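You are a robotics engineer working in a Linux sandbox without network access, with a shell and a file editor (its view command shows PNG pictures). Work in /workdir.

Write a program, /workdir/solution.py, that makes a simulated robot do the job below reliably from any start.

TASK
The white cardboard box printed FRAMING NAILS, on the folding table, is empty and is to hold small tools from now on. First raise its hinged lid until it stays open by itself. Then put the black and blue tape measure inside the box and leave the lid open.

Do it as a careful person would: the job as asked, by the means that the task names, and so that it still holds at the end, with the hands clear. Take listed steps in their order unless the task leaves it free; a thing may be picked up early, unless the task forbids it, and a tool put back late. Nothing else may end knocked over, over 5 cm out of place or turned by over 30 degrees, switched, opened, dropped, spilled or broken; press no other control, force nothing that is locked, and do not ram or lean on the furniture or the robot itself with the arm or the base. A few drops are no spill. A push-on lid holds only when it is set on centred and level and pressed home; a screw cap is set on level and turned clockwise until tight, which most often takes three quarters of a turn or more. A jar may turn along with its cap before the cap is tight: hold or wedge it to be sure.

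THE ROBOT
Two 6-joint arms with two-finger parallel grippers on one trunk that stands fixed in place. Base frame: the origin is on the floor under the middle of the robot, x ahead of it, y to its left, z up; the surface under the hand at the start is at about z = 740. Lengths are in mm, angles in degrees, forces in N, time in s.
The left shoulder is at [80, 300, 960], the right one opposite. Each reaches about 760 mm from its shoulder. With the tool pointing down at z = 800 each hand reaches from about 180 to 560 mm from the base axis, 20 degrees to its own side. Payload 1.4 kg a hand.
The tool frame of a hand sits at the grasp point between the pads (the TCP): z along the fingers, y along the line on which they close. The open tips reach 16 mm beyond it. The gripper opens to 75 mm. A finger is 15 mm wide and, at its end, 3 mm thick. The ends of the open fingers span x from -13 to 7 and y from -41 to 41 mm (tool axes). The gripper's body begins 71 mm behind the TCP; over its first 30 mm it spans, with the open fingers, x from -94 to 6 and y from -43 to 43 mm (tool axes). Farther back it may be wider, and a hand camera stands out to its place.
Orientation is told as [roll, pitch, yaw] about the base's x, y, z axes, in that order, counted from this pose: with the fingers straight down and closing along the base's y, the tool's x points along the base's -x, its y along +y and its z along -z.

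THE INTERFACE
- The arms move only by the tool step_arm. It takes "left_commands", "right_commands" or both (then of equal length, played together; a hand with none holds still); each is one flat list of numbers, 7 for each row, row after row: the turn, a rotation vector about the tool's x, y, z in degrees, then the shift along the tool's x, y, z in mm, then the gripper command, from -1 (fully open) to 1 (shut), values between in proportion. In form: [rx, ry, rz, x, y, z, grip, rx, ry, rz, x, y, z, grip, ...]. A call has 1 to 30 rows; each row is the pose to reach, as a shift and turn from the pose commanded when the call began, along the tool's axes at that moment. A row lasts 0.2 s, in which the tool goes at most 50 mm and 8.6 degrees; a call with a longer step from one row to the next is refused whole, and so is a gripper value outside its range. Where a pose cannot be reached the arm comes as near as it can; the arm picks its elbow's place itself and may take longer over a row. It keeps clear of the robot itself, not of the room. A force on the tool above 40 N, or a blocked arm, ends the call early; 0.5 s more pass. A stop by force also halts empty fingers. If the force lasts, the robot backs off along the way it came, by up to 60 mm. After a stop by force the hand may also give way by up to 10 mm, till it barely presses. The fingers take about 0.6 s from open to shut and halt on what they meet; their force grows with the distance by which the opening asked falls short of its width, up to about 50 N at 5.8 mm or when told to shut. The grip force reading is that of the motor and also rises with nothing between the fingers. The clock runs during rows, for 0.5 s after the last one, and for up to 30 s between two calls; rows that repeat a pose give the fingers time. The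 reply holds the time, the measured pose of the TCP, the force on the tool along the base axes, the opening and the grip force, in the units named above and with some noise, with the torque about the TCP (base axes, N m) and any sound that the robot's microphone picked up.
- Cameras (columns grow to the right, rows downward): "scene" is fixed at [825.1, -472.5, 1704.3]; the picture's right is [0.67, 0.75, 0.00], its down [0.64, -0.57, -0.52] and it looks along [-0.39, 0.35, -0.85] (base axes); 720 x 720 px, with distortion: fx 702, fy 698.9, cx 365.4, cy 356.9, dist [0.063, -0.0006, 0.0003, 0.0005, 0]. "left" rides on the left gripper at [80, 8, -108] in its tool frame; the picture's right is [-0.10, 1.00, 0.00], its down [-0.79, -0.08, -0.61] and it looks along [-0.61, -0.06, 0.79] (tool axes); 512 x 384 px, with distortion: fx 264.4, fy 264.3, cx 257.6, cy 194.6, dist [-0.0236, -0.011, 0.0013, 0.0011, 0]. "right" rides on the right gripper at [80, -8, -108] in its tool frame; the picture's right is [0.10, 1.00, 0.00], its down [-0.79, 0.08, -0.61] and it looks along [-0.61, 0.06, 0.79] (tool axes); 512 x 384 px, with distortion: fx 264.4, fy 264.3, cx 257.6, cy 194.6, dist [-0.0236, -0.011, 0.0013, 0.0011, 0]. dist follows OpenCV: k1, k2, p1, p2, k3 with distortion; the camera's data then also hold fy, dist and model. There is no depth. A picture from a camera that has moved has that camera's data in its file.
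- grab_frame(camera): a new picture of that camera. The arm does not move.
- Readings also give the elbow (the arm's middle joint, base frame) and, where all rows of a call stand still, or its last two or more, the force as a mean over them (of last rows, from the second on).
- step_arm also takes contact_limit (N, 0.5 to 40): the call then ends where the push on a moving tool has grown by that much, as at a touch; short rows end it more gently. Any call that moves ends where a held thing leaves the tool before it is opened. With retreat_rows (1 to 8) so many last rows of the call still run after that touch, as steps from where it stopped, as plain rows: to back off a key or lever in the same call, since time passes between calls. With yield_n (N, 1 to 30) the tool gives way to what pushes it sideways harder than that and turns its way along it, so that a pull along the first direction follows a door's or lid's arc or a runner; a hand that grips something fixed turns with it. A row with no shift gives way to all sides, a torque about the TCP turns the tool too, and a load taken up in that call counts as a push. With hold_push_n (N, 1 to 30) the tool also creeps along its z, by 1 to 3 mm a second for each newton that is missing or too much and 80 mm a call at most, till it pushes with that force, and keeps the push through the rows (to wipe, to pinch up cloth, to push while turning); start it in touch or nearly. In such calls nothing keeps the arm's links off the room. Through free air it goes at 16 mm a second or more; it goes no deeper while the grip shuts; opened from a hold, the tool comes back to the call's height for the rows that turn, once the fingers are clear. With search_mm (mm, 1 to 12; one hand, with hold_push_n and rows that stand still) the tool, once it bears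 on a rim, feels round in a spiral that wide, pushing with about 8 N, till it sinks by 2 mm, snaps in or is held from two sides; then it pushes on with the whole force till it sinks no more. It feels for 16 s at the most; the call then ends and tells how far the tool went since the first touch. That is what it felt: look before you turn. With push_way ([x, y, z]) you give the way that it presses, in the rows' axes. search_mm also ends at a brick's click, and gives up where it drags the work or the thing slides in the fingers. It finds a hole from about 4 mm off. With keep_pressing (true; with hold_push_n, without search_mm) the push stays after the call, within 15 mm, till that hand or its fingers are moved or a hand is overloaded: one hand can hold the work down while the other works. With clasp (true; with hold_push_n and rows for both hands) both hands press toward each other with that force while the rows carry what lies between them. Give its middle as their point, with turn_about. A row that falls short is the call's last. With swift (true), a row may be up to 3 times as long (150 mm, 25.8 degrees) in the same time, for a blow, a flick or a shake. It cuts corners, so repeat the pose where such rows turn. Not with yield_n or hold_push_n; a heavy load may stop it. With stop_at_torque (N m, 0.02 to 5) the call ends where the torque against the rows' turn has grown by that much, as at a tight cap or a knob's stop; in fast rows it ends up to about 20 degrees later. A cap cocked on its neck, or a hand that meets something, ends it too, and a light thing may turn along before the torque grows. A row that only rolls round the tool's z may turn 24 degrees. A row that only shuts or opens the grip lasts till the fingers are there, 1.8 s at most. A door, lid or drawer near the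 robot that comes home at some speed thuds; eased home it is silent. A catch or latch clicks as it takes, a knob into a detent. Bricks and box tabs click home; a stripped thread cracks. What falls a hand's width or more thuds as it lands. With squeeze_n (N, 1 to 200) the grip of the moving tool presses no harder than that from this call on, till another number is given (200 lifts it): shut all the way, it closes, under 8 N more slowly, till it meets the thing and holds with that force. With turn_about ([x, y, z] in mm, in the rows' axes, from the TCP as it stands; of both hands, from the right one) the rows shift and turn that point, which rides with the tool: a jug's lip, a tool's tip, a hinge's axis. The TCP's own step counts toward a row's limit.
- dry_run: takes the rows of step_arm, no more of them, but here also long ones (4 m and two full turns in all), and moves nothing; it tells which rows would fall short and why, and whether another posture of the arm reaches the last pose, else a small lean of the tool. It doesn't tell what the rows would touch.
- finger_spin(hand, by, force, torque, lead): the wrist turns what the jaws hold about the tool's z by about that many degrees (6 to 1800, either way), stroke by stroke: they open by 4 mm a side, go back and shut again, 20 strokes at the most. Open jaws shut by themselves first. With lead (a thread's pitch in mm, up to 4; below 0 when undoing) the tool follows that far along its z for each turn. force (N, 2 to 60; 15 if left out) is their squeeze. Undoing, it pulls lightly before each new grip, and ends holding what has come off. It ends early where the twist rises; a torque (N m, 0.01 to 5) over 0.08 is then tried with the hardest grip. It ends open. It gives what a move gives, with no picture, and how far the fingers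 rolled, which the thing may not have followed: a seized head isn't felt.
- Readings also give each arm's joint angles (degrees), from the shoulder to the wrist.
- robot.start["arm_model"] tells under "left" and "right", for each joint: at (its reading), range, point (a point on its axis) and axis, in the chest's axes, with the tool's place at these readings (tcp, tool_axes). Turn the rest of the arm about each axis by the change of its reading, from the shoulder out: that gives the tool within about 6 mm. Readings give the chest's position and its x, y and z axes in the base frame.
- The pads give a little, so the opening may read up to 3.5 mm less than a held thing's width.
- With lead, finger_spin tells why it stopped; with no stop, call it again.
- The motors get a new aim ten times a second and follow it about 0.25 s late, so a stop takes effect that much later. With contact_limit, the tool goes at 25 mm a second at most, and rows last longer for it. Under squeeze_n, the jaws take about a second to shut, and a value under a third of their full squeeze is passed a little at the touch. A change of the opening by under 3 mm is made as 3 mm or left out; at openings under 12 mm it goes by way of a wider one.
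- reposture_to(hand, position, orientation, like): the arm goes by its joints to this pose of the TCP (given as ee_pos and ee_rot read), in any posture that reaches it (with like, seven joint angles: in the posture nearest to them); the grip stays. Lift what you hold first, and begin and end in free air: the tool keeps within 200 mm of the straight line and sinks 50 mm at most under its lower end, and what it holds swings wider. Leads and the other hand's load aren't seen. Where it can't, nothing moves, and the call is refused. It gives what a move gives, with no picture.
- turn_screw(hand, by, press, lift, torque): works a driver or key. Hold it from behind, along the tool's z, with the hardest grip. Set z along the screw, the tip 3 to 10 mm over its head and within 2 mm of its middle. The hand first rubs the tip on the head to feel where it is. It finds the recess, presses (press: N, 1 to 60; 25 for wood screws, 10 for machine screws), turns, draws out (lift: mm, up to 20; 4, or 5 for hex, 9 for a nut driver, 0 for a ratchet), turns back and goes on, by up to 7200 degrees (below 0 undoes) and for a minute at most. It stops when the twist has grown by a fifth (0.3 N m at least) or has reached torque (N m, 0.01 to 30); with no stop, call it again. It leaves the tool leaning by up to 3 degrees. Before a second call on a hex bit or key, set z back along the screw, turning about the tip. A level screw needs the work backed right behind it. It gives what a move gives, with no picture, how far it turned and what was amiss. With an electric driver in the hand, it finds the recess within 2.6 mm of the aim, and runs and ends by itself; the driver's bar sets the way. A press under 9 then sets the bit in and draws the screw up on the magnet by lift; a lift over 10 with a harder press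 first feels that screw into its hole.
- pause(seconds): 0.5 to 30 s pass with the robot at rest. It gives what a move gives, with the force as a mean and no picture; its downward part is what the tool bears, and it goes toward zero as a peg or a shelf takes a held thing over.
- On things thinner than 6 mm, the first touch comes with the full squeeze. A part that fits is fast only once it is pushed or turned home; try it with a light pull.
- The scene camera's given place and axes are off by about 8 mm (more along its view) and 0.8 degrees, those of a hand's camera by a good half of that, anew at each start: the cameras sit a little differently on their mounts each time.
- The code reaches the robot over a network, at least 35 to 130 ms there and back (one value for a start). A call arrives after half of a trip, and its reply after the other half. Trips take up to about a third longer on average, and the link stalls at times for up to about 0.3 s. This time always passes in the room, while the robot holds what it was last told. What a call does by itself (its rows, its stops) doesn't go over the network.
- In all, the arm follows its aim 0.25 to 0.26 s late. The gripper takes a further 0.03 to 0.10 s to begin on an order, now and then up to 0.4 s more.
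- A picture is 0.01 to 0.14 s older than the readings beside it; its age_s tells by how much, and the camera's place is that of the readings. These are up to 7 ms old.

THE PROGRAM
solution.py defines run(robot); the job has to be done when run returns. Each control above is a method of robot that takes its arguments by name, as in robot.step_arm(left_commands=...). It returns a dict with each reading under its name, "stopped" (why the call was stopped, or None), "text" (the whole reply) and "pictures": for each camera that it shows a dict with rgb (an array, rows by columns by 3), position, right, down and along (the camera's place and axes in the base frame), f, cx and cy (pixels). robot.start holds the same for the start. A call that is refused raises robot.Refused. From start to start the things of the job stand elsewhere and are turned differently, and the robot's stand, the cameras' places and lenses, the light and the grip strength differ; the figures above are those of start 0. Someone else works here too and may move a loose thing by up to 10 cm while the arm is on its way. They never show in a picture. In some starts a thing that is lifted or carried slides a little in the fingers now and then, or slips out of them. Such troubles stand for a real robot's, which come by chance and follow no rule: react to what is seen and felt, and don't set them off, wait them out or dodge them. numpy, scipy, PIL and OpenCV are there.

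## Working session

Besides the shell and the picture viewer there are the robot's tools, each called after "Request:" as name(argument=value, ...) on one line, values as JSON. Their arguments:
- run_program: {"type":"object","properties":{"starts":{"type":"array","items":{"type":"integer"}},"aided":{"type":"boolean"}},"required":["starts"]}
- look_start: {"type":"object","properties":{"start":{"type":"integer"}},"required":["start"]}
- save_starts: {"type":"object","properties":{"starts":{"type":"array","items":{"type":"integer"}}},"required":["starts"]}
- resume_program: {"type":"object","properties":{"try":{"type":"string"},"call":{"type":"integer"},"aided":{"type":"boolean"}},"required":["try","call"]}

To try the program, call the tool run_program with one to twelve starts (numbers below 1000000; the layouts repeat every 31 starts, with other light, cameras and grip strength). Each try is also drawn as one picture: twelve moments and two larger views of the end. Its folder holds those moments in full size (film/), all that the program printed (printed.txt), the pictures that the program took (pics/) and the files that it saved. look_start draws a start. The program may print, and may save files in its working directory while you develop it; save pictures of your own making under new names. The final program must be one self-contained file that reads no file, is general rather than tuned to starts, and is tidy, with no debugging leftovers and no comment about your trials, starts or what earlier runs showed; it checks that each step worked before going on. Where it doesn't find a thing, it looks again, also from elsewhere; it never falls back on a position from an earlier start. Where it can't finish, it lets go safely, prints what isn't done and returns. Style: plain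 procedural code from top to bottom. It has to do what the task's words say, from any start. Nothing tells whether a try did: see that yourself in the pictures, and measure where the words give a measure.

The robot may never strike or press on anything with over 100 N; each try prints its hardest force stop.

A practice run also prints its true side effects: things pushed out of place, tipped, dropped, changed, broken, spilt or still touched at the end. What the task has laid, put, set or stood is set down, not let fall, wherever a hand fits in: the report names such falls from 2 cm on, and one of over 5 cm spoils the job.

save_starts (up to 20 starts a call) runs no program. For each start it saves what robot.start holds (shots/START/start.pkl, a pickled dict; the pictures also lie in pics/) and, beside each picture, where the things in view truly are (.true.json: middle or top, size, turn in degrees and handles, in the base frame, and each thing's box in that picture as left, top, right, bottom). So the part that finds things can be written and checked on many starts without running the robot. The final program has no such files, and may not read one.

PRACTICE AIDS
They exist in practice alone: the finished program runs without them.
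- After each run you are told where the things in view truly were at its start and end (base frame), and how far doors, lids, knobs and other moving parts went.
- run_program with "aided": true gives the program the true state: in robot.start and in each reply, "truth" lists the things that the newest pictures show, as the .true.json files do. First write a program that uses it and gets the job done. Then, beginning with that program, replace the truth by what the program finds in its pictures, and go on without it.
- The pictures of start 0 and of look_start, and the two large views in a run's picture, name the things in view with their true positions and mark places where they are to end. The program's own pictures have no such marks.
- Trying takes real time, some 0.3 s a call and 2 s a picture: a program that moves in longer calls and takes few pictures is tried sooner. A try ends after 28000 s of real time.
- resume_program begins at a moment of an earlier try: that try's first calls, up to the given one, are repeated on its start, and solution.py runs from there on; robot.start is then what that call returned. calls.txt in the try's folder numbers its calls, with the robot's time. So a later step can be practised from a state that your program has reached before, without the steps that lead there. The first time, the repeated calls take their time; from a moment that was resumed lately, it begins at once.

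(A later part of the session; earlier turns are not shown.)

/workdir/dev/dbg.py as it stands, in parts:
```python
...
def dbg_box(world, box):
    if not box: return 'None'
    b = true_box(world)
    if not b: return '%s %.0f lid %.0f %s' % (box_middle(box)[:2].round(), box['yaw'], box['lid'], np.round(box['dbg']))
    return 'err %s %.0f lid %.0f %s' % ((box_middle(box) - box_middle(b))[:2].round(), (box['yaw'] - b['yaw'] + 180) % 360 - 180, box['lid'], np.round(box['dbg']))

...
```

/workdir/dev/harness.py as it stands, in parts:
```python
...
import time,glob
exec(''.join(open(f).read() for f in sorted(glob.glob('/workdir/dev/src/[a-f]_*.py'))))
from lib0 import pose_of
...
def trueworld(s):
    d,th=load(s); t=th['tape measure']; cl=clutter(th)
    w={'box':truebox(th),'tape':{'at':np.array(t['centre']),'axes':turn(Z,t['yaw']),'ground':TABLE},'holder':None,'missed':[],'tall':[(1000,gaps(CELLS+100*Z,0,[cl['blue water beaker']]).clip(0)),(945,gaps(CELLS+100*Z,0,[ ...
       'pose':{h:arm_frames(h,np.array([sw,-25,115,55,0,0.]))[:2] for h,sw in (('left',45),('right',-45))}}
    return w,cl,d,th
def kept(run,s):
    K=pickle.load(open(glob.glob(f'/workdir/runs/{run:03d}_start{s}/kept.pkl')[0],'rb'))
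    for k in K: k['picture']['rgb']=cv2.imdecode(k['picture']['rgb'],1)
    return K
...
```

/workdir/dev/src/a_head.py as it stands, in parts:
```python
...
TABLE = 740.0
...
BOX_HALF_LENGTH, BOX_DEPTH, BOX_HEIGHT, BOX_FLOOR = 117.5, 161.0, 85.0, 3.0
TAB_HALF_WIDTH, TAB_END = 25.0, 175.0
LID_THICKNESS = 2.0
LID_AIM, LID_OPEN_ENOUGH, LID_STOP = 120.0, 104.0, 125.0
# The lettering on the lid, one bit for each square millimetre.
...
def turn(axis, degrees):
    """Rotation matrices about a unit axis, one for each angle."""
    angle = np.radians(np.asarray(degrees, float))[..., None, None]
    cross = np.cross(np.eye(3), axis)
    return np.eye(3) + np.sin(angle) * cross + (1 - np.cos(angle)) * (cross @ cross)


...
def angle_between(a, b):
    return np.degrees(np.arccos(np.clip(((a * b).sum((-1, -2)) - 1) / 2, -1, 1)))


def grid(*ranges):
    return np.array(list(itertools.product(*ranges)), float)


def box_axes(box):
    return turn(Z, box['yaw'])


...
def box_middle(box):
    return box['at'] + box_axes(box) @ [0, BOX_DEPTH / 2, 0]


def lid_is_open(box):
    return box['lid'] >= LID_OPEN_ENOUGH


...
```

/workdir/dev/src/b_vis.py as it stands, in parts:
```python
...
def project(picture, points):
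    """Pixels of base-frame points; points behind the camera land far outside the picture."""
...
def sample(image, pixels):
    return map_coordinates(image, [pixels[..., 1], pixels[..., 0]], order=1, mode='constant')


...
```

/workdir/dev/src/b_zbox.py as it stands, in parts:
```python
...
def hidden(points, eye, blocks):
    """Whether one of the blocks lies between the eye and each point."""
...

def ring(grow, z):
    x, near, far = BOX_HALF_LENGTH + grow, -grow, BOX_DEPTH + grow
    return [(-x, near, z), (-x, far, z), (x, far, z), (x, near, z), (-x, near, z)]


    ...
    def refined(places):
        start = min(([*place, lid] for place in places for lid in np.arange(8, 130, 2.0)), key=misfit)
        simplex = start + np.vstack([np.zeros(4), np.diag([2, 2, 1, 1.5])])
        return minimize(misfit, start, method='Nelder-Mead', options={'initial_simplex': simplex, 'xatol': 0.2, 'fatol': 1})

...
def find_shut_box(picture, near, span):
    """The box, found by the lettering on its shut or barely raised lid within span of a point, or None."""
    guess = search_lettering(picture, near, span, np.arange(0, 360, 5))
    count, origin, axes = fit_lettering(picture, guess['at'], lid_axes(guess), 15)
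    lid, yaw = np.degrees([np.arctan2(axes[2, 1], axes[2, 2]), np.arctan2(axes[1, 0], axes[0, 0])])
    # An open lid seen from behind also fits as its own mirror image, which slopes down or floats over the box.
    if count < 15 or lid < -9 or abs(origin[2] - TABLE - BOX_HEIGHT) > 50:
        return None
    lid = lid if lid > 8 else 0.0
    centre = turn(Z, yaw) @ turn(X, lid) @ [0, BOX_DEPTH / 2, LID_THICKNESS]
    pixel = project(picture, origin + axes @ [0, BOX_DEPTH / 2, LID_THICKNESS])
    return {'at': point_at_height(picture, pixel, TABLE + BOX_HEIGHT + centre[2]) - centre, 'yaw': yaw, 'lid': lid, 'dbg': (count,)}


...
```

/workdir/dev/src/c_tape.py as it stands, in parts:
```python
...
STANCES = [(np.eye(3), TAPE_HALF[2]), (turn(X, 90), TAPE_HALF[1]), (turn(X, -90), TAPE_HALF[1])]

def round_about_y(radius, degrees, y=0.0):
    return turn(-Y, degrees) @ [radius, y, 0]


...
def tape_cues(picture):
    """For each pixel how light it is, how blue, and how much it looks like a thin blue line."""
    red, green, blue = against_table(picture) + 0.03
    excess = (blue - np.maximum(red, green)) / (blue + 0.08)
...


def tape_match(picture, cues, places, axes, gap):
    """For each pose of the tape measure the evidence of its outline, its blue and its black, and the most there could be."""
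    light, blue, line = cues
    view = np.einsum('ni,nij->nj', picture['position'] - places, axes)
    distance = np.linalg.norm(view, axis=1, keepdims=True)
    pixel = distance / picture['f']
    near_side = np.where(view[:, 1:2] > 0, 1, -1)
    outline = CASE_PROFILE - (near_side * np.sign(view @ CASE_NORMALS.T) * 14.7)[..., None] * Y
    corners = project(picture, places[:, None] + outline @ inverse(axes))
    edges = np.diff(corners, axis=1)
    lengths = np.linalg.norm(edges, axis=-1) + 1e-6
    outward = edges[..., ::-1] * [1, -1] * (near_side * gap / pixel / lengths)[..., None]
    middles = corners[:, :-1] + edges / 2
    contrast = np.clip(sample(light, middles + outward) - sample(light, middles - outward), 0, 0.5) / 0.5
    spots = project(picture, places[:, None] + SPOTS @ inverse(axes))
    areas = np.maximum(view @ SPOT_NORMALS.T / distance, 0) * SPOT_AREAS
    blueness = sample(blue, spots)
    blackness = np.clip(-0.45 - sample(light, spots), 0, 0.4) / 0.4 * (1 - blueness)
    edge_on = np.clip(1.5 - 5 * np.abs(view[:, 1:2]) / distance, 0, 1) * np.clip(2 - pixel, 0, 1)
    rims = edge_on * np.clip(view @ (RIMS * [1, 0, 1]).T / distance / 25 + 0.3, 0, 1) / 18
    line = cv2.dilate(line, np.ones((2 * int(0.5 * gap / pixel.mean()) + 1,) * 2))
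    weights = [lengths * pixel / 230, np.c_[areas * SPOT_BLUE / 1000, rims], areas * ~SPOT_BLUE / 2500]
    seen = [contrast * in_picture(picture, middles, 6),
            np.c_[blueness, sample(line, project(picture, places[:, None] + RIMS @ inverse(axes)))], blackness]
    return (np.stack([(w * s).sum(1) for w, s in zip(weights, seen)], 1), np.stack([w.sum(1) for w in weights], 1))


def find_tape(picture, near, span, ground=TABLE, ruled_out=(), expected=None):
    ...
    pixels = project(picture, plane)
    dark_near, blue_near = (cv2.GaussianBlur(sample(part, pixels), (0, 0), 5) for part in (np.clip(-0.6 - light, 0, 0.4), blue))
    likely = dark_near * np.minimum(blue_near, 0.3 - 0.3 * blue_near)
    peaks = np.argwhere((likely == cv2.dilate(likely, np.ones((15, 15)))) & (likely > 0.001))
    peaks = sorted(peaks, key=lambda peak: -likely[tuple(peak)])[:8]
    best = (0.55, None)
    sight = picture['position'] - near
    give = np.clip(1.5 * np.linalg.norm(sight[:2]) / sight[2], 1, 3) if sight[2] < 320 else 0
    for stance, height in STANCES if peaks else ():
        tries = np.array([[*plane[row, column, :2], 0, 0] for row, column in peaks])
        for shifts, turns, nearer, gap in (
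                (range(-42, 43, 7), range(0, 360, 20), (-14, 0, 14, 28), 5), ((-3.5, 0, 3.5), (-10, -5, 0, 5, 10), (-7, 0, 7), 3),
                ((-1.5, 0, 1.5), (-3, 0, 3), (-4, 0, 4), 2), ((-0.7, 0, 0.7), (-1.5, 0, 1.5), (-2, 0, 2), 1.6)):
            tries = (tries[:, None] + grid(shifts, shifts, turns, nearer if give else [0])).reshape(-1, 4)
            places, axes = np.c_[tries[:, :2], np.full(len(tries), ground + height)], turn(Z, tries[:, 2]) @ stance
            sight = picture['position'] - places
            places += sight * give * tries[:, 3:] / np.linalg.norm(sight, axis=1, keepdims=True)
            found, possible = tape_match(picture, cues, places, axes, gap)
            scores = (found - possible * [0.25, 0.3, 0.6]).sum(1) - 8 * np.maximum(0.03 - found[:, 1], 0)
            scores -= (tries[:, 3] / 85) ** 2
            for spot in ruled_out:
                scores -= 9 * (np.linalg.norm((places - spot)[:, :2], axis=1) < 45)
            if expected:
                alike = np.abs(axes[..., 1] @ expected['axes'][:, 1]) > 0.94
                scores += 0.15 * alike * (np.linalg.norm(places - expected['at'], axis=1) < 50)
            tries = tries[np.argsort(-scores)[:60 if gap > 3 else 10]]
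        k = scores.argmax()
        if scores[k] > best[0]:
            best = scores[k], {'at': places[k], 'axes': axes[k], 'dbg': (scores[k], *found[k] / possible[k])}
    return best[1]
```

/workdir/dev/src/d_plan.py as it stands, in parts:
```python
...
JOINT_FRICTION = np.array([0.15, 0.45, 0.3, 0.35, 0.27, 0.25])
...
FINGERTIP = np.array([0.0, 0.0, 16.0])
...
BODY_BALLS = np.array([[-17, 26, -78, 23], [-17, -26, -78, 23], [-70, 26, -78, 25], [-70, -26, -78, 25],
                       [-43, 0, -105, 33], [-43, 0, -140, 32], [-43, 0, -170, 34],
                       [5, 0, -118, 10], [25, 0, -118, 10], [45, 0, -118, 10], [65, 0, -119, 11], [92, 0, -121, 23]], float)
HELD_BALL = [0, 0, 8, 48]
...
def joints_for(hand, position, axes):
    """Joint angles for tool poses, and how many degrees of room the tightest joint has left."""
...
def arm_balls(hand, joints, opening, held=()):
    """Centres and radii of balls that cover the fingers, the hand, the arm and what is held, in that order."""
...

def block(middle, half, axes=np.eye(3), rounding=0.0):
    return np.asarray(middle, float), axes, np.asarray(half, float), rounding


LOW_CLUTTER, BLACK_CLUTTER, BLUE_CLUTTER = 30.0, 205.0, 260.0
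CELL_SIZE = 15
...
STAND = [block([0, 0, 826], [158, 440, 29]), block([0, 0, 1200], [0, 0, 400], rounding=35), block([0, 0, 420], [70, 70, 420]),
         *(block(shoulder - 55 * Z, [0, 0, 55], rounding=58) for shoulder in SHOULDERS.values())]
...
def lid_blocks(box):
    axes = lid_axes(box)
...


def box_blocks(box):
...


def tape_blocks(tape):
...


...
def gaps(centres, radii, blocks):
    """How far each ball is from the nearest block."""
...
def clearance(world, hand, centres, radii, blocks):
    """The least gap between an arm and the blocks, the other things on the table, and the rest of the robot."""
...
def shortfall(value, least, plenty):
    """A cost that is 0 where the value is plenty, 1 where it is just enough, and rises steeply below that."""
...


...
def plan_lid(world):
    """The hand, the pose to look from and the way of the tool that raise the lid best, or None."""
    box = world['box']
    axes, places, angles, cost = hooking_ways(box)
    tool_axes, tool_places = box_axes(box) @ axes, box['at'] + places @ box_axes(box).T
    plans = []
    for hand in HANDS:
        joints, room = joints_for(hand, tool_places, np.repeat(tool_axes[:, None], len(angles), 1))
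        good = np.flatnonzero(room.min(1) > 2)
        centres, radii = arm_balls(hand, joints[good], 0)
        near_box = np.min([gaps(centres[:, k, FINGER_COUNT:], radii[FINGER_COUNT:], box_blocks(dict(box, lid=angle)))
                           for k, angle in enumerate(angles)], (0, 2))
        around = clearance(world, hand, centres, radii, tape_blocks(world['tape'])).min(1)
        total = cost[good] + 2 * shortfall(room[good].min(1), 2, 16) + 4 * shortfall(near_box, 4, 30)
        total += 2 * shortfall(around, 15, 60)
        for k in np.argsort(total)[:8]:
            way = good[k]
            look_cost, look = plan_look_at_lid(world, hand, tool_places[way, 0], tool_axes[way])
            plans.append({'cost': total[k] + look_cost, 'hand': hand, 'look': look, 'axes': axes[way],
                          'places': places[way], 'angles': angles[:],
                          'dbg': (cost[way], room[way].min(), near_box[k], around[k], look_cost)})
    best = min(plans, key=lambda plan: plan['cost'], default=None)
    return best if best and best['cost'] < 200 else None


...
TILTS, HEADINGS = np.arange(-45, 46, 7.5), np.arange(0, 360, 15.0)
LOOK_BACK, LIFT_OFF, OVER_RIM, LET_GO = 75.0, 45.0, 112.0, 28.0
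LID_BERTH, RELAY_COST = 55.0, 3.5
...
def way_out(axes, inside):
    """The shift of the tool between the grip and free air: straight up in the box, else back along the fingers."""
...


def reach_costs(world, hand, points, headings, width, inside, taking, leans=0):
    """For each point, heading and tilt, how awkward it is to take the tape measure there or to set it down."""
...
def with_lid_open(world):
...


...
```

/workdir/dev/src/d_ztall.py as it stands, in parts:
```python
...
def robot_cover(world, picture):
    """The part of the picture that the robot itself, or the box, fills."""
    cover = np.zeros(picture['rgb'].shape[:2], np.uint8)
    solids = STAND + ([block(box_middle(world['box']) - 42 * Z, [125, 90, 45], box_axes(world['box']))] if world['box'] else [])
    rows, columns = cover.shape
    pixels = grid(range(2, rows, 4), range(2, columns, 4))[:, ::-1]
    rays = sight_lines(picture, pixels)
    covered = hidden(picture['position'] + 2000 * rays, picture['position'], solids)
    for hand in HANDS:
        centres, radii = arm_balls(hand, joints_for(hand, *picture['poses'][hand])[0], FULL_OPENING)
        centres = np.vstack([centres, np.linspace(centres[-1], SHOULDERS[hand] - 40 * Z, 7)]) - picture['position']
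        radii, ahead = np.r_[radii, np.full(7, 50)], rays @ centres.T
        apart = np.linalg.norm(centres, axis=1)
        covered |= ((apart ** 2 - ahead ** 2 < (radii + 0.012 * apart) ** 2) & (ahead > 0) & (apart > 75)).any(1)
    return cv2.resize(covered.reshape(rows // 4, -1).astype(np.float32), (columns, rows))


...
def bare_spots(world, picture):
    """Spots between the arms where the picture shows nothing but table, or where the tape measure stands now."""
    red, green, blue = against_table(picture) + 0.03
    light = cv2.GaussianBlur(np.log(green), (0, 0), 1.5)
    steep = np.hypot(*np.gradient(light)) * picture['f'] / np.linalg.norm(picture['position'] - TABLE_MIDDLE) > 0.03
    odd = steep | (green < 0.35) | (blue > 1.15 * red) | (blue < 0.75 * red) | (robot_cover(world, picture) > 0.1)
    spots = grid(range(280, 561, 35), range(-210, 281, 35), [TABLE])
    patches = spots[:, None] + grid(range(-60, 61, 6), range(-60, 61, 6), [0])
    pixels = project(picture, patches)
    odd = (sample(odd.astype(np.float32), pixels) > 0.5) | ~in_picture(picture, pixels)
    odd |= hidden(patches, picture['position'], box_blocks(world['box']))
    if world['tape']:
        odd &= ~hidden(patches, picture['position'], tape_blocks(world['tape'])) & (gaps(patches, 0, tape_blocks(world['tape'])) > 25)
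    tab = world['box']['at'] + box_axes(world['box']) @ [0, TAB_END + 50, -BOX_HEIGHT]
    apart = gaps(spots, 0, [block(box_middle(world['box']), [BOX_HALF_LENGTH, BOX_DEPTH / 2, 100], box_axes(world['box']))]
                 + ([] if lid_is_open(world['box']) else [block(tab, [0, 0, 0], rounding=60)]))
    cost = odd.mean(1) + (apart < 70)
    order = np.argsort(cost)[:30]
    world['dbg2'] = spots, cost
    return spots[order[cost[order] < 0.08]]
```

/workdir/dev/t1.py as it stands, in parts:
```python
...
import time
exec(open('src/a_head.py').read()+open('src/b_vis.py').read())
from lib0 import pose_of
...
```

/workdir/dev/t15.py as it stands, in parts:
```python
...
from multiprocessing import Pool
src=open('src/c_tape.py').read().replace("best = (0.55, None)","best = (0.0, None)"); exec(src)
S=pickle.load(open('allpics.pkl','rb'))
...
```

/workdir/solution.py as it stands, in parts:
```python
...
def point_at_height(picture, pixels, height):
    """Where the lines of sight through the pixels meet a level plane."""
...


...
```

```bash
cd /workdir/dev; cat > strip.py <<'E'
import glob,re,ast
s=''.join(open(f).read() for f in sorted(glob.glob('/workdir/dev/src/[a-f]_*.py')))
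out=[]
for l in s.split('\n'):
    if re.match(r"\s*(dbg\w*\(|\w+(\['\w+'\])?\['dbg2?'\] =|best\[1\]\['dbg'\] =|plans\[-1\]\['dbg'\] =)",l): continue
    out.append(l)
s='\n'.join(out)
s=re.sub(r'\n+(# -{20,} )',r'\n\n\n\1',s)
assert 'dbg' not in s,[l for l in out if 'dbg' in l]
ast.parse(s)
open('/workdir/solution.py','w').write(s)
names=re.findall(r'^(?:def )?([A-Za-z_]\w*)(?=[ (,])',s,re.M)+re.findall(r'\b[A-Z][A-Z_]{2,}\b',s)
print('unused',sorted({n for n in names if len(re.findall(r'\b'+n+r'\b',s))<2}))
print(len(s.split('\n')),'lines; long:')
for i,l in enumerate(s.split('\n'),1):
    if len(l)>120: print(i,len(l),l)
E
python - <<'E'
def sub(p,old,new):
    s=open(p).read(); assert s.count(old)==1,(p,old); open(p,'w').write(s.replace(old,new))
sub('src/b_zbox.py',"""    return {'at': point_at_height(picture, pixel, TABLE + BOX_HEIGHT + centre[2]) - centre, 'yaw': yaw, 'lid': lid, 'dbg': (count,)}""",
"""    return {'at': point_at_height(picture, pixel, TABLE + BOX_HEIGHT + centre[2]) - centre, 'yaw': yaw, 'lid': lid}""")
sub('src/c_tape.py',"""{'at': places[k], 'axes': axes[k], 'dbg': (scores[k], *found[k] / possible[k])}""",
"""{'at': places[k], 'axes': axes[k]}
            best[1]['dbg'] = (scores[k], *found[k] / possible[k])""")
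sub('src/d_plan.py',"""                          'places': places[way], 'angles': angles[:],
                          'dbg': (cost[way], room[way].min(), near_box[k], around[k], look_cost)})""",
"""                          'places': places[way]})
            plans[-1]['dbg'] = (cost[way], room[way].min(), near_box[k], around[k], look_cost)""")
sub('src/a_head.py',"LID_AIM, LID_OPEN_ENOUGH, LID_STOP = 120.0, 104.0, 125.0","LID_AIM, LID_OPEN_ENOUGH = 120.0, 104.0")
s=open('dbg.py').read().replace("np.round(box['dbg'])","np.round(box.get('dbg', 0))"); open('dbg.py','w').write(s)
E
python strip.py
```

```text
unused ['BORDER_REPLICATE', 'BQW', 'FRAMING', 'INMNOHKQ', 'INTER_AREA', 'Lengths', 'MORPH_CLOSE', 'MORPH_ELLIPSE', 'MORPH_OPEN', 'MORPH_TOPHAT', 'NAILS']
1345 lines; long:
338 124         return minimize(misfit, start, method='Nelder-Mead', options={'initial_simplex': simplex, 'xatol': 0.2, 'fatol': 1})
340 127     stayed, moved = refined([[*box_middle(before)[:2], before['yaw']]]), refined([guess[1:] for guess in sorted(guesses)[-4:]])
368 122     return np.linalg.norm(box_middle(now) - box_middle(before)) > 12 or angle_between(box_axes(now), box_axes(before)) > 6
390 123     spots = [(round_about_y(37.5, 52 + a, y), round_about_y(1, 52 + 5 * a), 70, True) for a in (-9, 0, 9) for y in (-4, 4)]
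394 129         spots += [(round_about_y(34.5, a, 8 * side), round_about_y(1, a), 170, False) for a in (-20, 0, 20, *range(85, 210, 20))]
423 125     """For each pose of the tape measure the evidence of its outline, its blue and its black, and the most there could be."""
450 121     """The pose of the tape measure within span of a point, or None; a pose like the expected one needs less evidence."""
455 128     dark_near, blue_near = (cv2.GaussianBlur(sample(part, pixels), (0, 0), 5) for part in (np.clip(-0.6 - light, 0, 0.4), blue))
465 130                 (range(-42, 43, 7), range(0, 360, 20), (-14, 0, 14, 28), 5), ((-3.5, 0, 3.5), (-10, -5, 0, 5, 10), (-7, 0, 7), 3),
503 124                        [5, 0, -118, 10], [25, 0, -118, 10], [45, 0, -118, 10], [65, 0, -119, 11], [92, 0, -121, 23]], float)
566 126 STAND = [block([0, 0, 826], [158, 440, 29]), block([0, 0, 1200], [0, 0, 400], rounding=35), block([0, 0, 420], [70, 70, 420]),
574 125     return ends + [block(box['at'] + axes @ [0, y, low], [BOX_HALF_LENGTH, 1.5, -low], axes) for y in (1.5, BOX_DEPTH - 1.5)]
697 144     tips = [under + (back * [45, 15, 0] + [0, 20 if box['lid'] < 20 else 45, 0]) @ lid.T, under] + arc + [arc[-1] - 45 * turn(X, LID_AIM)[:, 2]]
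725 128     cost += shortfall(clearance(world, hand, *arm_balls(hand, joints, 0), box_blocks(box) + tape_blocks(world['tape'])), 20, 40)
767 121     """How high over its support the tape measure is taken: standing across its thickness, or lying across its height."""
788 127     places = points[:, None, None, None] + way_out(axes, inside)[..., None, :] * [[0], [0], [1]] + [0 * Z, LIFT_OFF * Z, 0 * Z]
796 121         cost[good] += (np.maximum(LID_BERTH - gaps(centres, radii, lid_blocks(world['box'])).min((-1, -2)), 0) / 14) ** 2
810 127     floor = box_middle(box) + grid(range(-60, 61, 20), range(-24, 25, 12), [BOX_FLOOR - BOX_HEIGHT + height]) @ box_axes(box).T
826 122     """The hand, and its heading, tilt and lean, with which to take the tape measure so that it gets into the box best."""
834 127         cost = reach_costs(with_lid_open(now) if inside else now, hand, point[None], headings, width, from_box, True, leans)[0]
840 126         plans.append({'cost': cost.min(), 'hand': hand, 'heading': headings[grasp], 'tilt': TILTS[tilt], 'lean': leans[grasp],
869 128         cost += np.linalg.norm(places - world['pose'][hand][0], axis=1) / 250 + angle_between(axes, world['pose'][hand][1]) / 90
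880 128     solids = STAND + ([block(box_middle(world['box']) - 42 * Z, [125, 90, 45], box_axes(world['box']))] if world['box'] else [])
907 121         counts = counts + np.array([(seen * sample(cv2.GaussianBlur(mask.astype(np.float32), (0, 0), 2), pixels)).sum(-1)
914 125     return [(TABLE + height, np.maximum(CELL_SIZE * cv2.distanceTransform((~cells).astype(np.uint8), cv2.DIST_L2, 5) - 8, 0))
915 121             for height, cells in ((BLACK_CLUTTER, tall), (BLUE_CLUTTER, tall & (bluish > 0.25 * filled))) if cells.any()]
930 134         odd &= ~hidden(patches, picture['position'], tape_blocks(world['tape'])) & (gaps(patches, 0, tape_blocks(world['tape'])) > 25)
932 123     apart = gaps(spots, 0, [block(box_middle(world['box']), [BOX_HALF_LENGTH, BOX_DEPTH / 2, 100], box_axes(world['box']))]
981 126         lead.append(np.clip(lead[-1] + np.clip(3 * change, -JOINT_FRICTION, JOINT_FRICTION), -JOINT_FRICTION, JOINT_FRICTION))
1012 122     effort = np.maximum(np.linalg.norm(np.diff(positions, axis=0), axis=1) / 27, angle_between(axes[1:], axes[:-1]) / 5.5)
1028 125     cost = 0.05 * np.arange(len(joints)) + shortfall(clearance(world, hand, centres, radii, box_blocks(world['box'])), 5, 50)
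1097 123     """Find the tape measure in the scene's picture or else from a hand; where it is hidden, it is taken to have stayed."""
```

```bash
cd /workdir/dev; rm -rf src_bak4; cp -r src src_bak4; python - <<'E'
def sub(p,old,new):
    p='src/'+p
    s=open(p).read(); assert s.count(old)==1,(p,old); open(p,'w').write(s.replace(old,new))

sub('b_zbox.py',"""        return minimize(misfit, start, method='Nelder-Mead', options={'initial_simplex': simplex, 'xatol': 0.2, 'fatol': 1})

    stayed, moved = refined([[*box_middle(before)[:2], before['yaw']]]), refined([guess[1:] for guess in sorted(guesses)[-4:]])
""","""        options = {'initial_simplex': simplex, 'xatol': 0.2, 'fatol': 1}
        return minimize(misfit, start, method='Nelder-Mead', options=options)

    stayed = refined([[*box_middle(before)[:2], before['yaw']]])
    moved = refined([guess[1:] for guess in sorted(guesses)[-4:]])
""")
sub('b_zbox.py',"""    return np.linalg.norm(box_middle(now) - box_middle(before)) > 12 or angle_between(box_axes(now), box_axes(before)) > 6""",
"""    shift = np.linalg.norm(box_middle(now) - box_middle(before))
    return shift > 12 or angle_between(box_axes(now), box_axes(before)) > 6""")
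sub('b_zbox.py',"""def ring(grow, z):
""",'''def ring(grow, z):
    """The corners of the box's outline at a height, grown outward, with the first one repeated."""
''')

sub('c_tape.py',"""    spots = [(round_about_y(37.5, 52 + a, y), round_about_y(1, 52 + 5 * a), 70, True) for a in (-9, 0, 9) for y in (-4, 4)]
""","""    spots = [(round_about_y(37.5, 52 + a, y), round_about_y(1, 52 + 5 * a), 70, True)
             for a in (-9, 0, 9) for y in (-4, 4)]
""")
sub('c_tape.py',"""        spots += [(round_about_y(34.5, a, 8 * side), round_about_y(1, a), 170, False) for a in (-20, 0, 20, *range(85, 210, 20))]
""","""        spots += [(round_about_y(34.5, a, 8 * side), round_about_y(1, a), 170, False)
                  for a in (-20, 0, 20, *range(85, 210, 20))]
""")
sub('c_tape.py','''"""For each pose of the tape measure the evidence of its outline, its blue and its black, and the most there could be."""''',
'''"""For each pose of the tape measure, the evidence of its outline, blue and black, and the most there could be."""''')
sub('c_tape.py',"""    return (np.stack([(w * s).sum(1) for w, s in zip(weights, seen)], 1), np.stack([w.sum(1) for w in weights], 1))
""","""    return np.stack([(w * s).sum(1) for w, s in zip(weights, seen)], 1), np.stack([w.sum(1) for w in weights], 1)


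def dark_spots_with_blue(picture, cues, near, span, height):
    \"\"\"The few places within span of a point where the picture is dark and has a little blue, the likeliest first.\"\"\"
    light, blue, _ = cues
    steps = np.arange(-span, span + 1, 4.0)
    plane = np.stack([*np.meshgrid(near[0] + steps, near[1] + steps), np.full((len(steps),) * 2, height)], -1)
    pixels = project(picture, plane)
    dark_near, blue_near = (cv2.GaussianBlur(sample(part, pixels), (0, 0), 5)
                            for part in (np.clip(-0.6 - light, 0, 0.4), blue))
    likely = dark_near * np.minimum(blue_near, 0.3 - 0.3 * blue_near)
    peaks = (likely == cv2.dilate(likely, np.ones((15, 15)))) & (likely > 0.001)
    return plane[peaks][np.argsort(-likely[peaks], kind='stable')[:8], :2]


# The search from coarse to fine: shifts, turns, shifts toward the camera, and the width in which an edge is sought.
TAPE_SEARCH = [(range(-42, 43, 7), range(0, 360, 20), (-14, 0, 14, 28), 5),
               ((-3.5, 0, 3.5), (-10, -5, 0, 5, 10), (-7, 0, 7), 3),
               ((-1.5, 0, 1.5), (-3, 0, 3), (-4, 0, 4), 2),
               ((-0.7, 0, 0.7), (-1.5, 0, 1.5), (-2, 0, 2), 1.6)]
""")
sub('c_tape.py','''    """The pose of the tape measure within span of a point, or None; a pose like the expected one needs less evidence."""
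    cues = light, blue, _ = tape_cues(picture)
    steps = np.arange(-span, span + 1, 4.0)
    plane = np.stack([*np.meshgrid(near[0] + steps, near[1] + steps), np.full((len(steps),) * 2, ground + 35)], -1)
    pixels = project(picture, plane)
    dark_near, blue_near = (cv2.GaussianBlur(sample(part, pixels), (0, 0), 5) for part in (np.clip(-0.6 - light, 0, 0.4), blue))
    likely = dark_near * np.minimum(blue_near, 0.3 - 0.3 * blue_near)
    peaks = np.argwhere((likely == cv2.dilate(likely, np.ones((15, 15)))) & (likely > 0.001))
    peaks = sorted(peaks, key=lambda peak: -likely[tuple(peak)])[:8]
''','''    """The tape measure's pose within span of a point, or None; a pose like the expected one needs less evidence.

    From close by, its size in the picture also counts toward its distance.
    """
    cues = tape_cues(picture)
    peaks = dark_spots_with_blue(picture, cues, near, span, ground + 35)
''')
sub('c_tape.py',"""    for stance, height in STANCES if peaks else ():
        tries = np.array([[*plane[row, column, :2], 0, 0] for row, column in peaks])
        for shifts, turns, nearer, gap in (
                (range(-42, 43, 7), range(0, 360, 20), (-14, 0, 14, 28), 5), ((-3.5, 0, 3.5), (-10, -5, 0, 5, 10), (-7, 0, 7), 3),
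                ((-1.5, 0, 1.5), (-3, 0, 3), (-4, 0, 4), 2), ((-0.7, 0, 0.7), (-1.5, 0, 1.5), (-2, 0, 2), 1.6)):
""","""    for stance, height in STANCES if len(peaks) else ():
        tries = np.c_[peaks, np.zeros((len(peaks), 2))]
        for shifts, turns, nearer, gap in TAPE_SEARCH:
""")
sub('c_tape.py',"""def round_about_y(radius, degrees, y=0.0):
""",'''def round_about_y(radius, degrees, y=0.0):
    """Points on a circle round the tape measure's y axis."""
''')

sub('d_plan.py',"""                       [-43, 0, -105, 33], [-43, 0, -140, 32], [-43, 0, -170, 34],
                       [5, 0, -118, 10], [25, 0, -118, 10], [45, 0, -118, 10], [65, 0, -119, 11], [92, 0, -121, 23]], float)""",
"""                       [-43, 0, -105, 33], [-43, 0, -140, 32], [-43, 0, -170, 34], [5, 0, -118, 10],
                       [25, 0, -118, 10], [45, 0, -118, 10], [65, 0, -119, 11], [92, 0, -121, 23]], float)""")
sub('d_plan.py',"""def block(middle, half, axes=np.eye(3), rounding=0.0):
""",'''def block(middle, half, axes=np.eye(3), rounding=0.0):
    """A cuboid of the given half sizes, grown all round by the rounding."""
''')
sub('d_plan.py',"""LOW_CLUTTER, BLACK_CLUTTER""","""# The heights allowed for flat things lying about, for the black tool case and for the blue beaker.
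LOW_CLUTTER, BLACK_CLUTTER""")
sub('d_plan.py',"""STAND = [block([0, 0, 826], [158, 440, 29]), block([0, 0, 1200], [0, 0, 400], rounding=35), block([0, 0, 420], [70, 70, 420]),
""","""STAND = [block([0, 0, 826], [158, 440, 29]), block([0, 0, 1200], [0, 0, 400], rounding=35),
         block([0, 0, 420], [70, 70, 420]),
""")
sub('d_plan.py',"""    return ends + [block(box['at'] + axes @ [0, y, low], [BOX_HALF_LENGTH, 1.5, -low], axes) for y in (1.5, BOX_DEPTH - 1.5)]
""","""    sides = [block(box['at'] + axes @ [0, y, low], [BOX_HALF_LENGTH, 1.5, -low], axes) for y in (1.5, BOX_DEPTH - 1.5)]
    return ends + sides
""")
sub('d_plan.py',"""    tips = [under + (back * [45, 15, 0] + [0, 20 if box['lid'] < 20 else 45, 0]) @ lid.T, under] + arc + [arc[-1] - 45 * turn(X, LID_AIM)[:, 2]]
    return axes, np.stack(tips, 1) - (axes @ FINGERTIP)[:, None], np.r_[angles[0], angles[0], angles, LID_AIM], cost
""","""    outside = under + (back * [45, 15, 0] + [0, 20 if box['lid'] < 20 else 45, 0]) @ lid.T
    tips = np.stack([outside, under, *arc, arc[-1] - 45 * turn(X, LID_AIM)[:, 2]], 1)
    return axes, tips - (axes @ FINGERTIP)[:, None], np.r_[angles[0], angles[0], angles, LID_AIM], cost
""")
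sub('d_plan.py',"""    cost += shortfall(clearance(world, hand, *arm_balls(hand, joints, 0), box_blocks(box) + tape_blocks(world['tape'])), 20, 40)
""","""    blocks = box_blocks(box) + tape_blocks(world['tape'])
    cost += shortfall(clearance(world, hand, *arm_balls(hand, joints, 0), blocks), 20, 40)
""")
sub('d_plan.py',"best['cost'] < 200","best['cost'] < 300")
sub('d_plan.py','''"""How high over its support the tape measure is taken: standing across its thickness, or lying across its height."""''',
'''"""How high over its support the tape measure is taken: standing (the narrow grip) or lying (the wide one)."""''')
sub('d_plan.py',"""    places = points[:, None, None, None] + way_out(axes, inside)[..., None, :] * [[0], [0], [1]] + [0 * Z, LIFT_OFF * Z, 0 * Z]
    joints, room = joints_for(hand, places, axes[:, :, None])
""","""    shifts = way_out(axes, inside)[..., None, :] * [[0], [0], [1]] + [0 * Z, LIFT_OFF * Z, 0 * Z]
    joints, room = joints_for(hand, points[:, None, None, None] + shifts, axes[:, :, None])
""")
sub('d_plan.py',"""        cost[good] += (np.maximum(LID_BERTH - gaps(centres, radii, lid_blocks(world['box'])).min((-1, -2)), 0) / 14) ** 2
""","""        from_lid = gaps(centres, radii, lid_blocks(world['box'])).min((-1, -2))
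        cost[good] += (np.maximum(LID_BERTH - from_lid, 0) / 14) ** 2
""")
sub('d_plan.py',"""    floor = box_middle(box) + grid(range(-60, 61, 20), range(-24, 25, 12), [BOX_FLOOR - BOX_HEIGHT + height]) @ box_axes(box).T
""","""    floor = grid(range(-60, 61, 20), range(-24, 25, 12), [BOX_FLOOR - BOX_HEIGHT + height])
    floor = box_middle(box) + floor @ box_axes(box).T
""")
sub('d_plan.py','''"""The hand, and its heading, tilt and lean, with which to take the tape measure so that it gets into the box best."""''',
'''"""The hand, heading, tilt and lean with which to take the tape measure so that it gets into the box best."""''')
sub('d_plan.py',"""        cost = reach_costs(with_lid_open(now) if inside else now, hand, point[None], headings, width, from_box, True, leans)[0]
""","""        by_then = with_lid_open(now) if inside else now
        cost = reach_costs(by_then, hand, point[None], headings, width, from_box, True, leans)[0]
""")
sub('d_plan.py',"""        plans.append({'cost': cost.min(), 'hand': hand, 'heading': headings[grasp], 'tilt': TILTS[tilt], 'lean': leans[grasp],
                      'inside': inside,""","""        plans.append({'cost': cost.min(), 'hand': hand, 'heading': headings[grasp], 'tilt': TILTS[tilt],
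                      'lean': leans[grasp], 'inside': inside,""")
sub('d_plan.py',"""        cost += np.linalg.norm(places - world['pose'][hand][0], axis=1) / 250 + angle_between(axes, world['pose'][hand][1]) / 90
""","""        cost += np.linalg.norm(places - world['pose'][hand][0], axis=1) / 250
        cost += angle_between(axes, world['pose'][hand][1]) / 90
""")

sub('d_ztall.py',"""    cover = np.zeros(picture['rgb'].shape[:2], np.uint8)
    solids = STAND + ([block(box_middle(world['box']) - 42 * Z, [125, 90, 45], box_axes(world['box']))] if world['box'] else [])
    rows, columns = cover.shape
""","""    solids = STAND + [block(box_middle(world['box']) - 42 * Z, [125, 90, 45], box_axes(world['box']))]
    rows, columns = picture['rgb'].shape[:2]
""")
sub('d_ztall.py',"""        counts = counts + np.array([(seen * sample(cv2.GaussianBlur(mask.astype(np.float32), (0, 0), 2), pixels)).sum(-1)
                                    for mask in (bluish, foreign, ~foreign)])
""","""        masks = [cv2.GaussianBlur(mask.astype(np.float32), (0, 0), 2) for mask in (bluish, foreign, ~foreign)]
        counts = counts + np.array([(seen * sample(mask, pixels)).sum(-1) for mask in masks])
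""")
sub('d_ztall.py',"""    return [(TABLE + height, np.maximum(CELL_SIZE * cv2.distanceTransform((~cells).astype(np.uint8), cv2.DIST_L2, 5) - 8, 0))
            for height, cells in ((BLACK_CLUTTER, tall), (BLUE_CLUTTER, tall & (bluish > 0.25 * filled))) if cells.any()]
""","""    maps = []
    for height, cells in ((BLACK_CLUTTER, tall), (BLUE_CLUTTER, tall & (bluish > 0.25 * filled))):
        if cells.any():
            distances = CELL_SIZE * cv2.distanceTransform((~cells).astype(np.uint8), cv2.DIST_L2, 5)
            maps.append((TABLE + height, np.maximum(distances - 8, 0)))
    return maps
""")
sub('d_ztall.py',"""    odd |= hidden(patches, picture['position'], box_blocks(world['box']))
    if world['tape']:
        odd &= ~hidden(patches, picture['position'], tape_blocks(world['tape'])) & (gaps(patches, 0, tape_blocks(world['tape'])) > 25)
    tab = world['box']['at'] + box_axes(world['box']) @ [0, TAB_END + 50, -BOX_HEIGHT]
    apart = gaps(spots, 0, [block(box_middle(world['box']), [BOX_HALF_LENGTH, BOX_DEPTH / 2, 100], box_axes(world['box']))]
                 + ([] if lid_is_open(world['box']) else [block(tab, [0, 0, 0], rounding=60)]))
    cost = odd.mean(1) + (apart < 70)
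""","""    box, tape = world['box'], tape_blocks(world['tape'])
    odd |= hidden(patches, picture['position'], box_blocks(box))
    if tape:
        odd &= ~hidden(patches, picture['position'], tape) & (gaps(patches, 0, tape) > 25)
    keep_free = [block(box_middle(box), [BOX_HALF_LENGTH, BOX_DEPTH / 2, 100], box_axes(box))]
    if not lid_is_open(box):
        keep_free.append(block(box['at'] + box_axes(box) @ [0, TAB_END + 50, -BOX_HEIGHT], [0, 0, 0], rounding=60))
    cost = odd.mean(1) + (gaps(spots, 0, keep_free) < 70)
""")

sub('e_move.py',"""        lead.append(np.clip(lead[-1] + np.clip(3 * change, -JOINT_FRICTION, JOINT_FRICTION), -JOINT_FRICTION, JOINT_FRICTION))
""","""        more = np.clip(3 * change, -JOINT_FRICTION, JOINT_FRICTION)
        lead.append(np.clip(lead[-1] + more, -JOINT_FRICTION, JOINT_FRICTION))
""")
sub('e_move.py',"""    effort = np.maximum(np.linalg.norm(np.diff(positions, axis=0), axis=1) / 27, angle_between(axes[1:], axes[:-1]) / 5.5)
    effort = np.r_[0, np.cumsum(effort + 1e-6)]
""","""    shifts, turns = np.linalg.norm(np.diff(positions, axis=0), axis=1), angle_between(axes[1:], axes[:-1])
    effort = np.r_[0, np.cumsum(np.maximum(shifts / 27, turns / 5.5) + 1e-6)]
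""")
sub('e_move.py',"""    cost = 0.05 * np.arange(len(joints)) + shortfall(clearance(world, hand, centres, radii, box_blocks(world['box'])), 5, 50)
""","""    gap = clearance(world, hand, centres, radii, box_blocks(world['box']))
    cost = 0.05 * np.arange(len(joints)) + shortfall(gap, 5, 50)
""")
sub('f_job.py','''"""Find the tape measure in the scene's picture or else from a hand; where it is hidden, it is taken to have stayed."""''',
'''"""Find the tape measure in the scene's picture or else from a hand; a hidden one is taken to have stayed."""''')
E
python strip.py; cat > t19.py <<'E'
import glob,sys,pickle,numpy as np,cv2
def ns(d):
    g={}; exec(''.join(open(f).read() for f in sorted(glob.glob(d+'/[a-f]_*.py'))),g); return g
import harness as H
A,B=ns('src_bak4'),ns('src')
for s in (99,107,94):
    K=H.kept(17,s)
    for k in K:
        t=k['truth'].get('tape measure')
        if not t: continue
        r=[g['find_tape'](k['picture'],np.array(t['centre']),130) for g in (A,B)]
        assert (r[0] is None)==(r[1] is None) and (r[0] is None or np.allclose(r[0]['at'],r[1]['at'])),(s,r)
    res=[]
    for g in (A,B):
        w,cl,d,th=H.trueworld(s%31); w['parked']=dict(w['pose']); w['box']=K[6]['box']; w['tape']=K[6]['tape']
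        w['tall']=g['map_tall_things'](w,[k['picture'] for k in K[:5]]); w['bare']=g['bare_spots'](w,K[4]['picture'])
        p=g['plan_lid'](w); t=g['plan_take'](w); w['box']=dict(w['box'],lid=119); c=g['plan_put'](w,t); v=g['plan_view'](w,w['tape']['at'])
        b=g['find_box'](K[-1]['picture'],K[-1]['box'],[])
        res.append(np.r_[p['cost'],p['places'].ravel(),t['cost'],c[0],c[1][0],w['bare'].ravel(),v[1][0],b['at'],b['lid']])
    print(s,np.allclose(*res))
E
python t19.py
```

```text
unused ['BORDER_REPLICATE', 'BQW', 'FRAMING', 'INMNOHKQ', 'INTER_AREA', 'Lengths', 'MORPH_CLOSE', 'MORPH_ELLIPSE', 'MORPH_OPEN', 'MORPH_TOPHAT', 'NAILS']
1383 lines; long:
99 True
107 True
94 True
```

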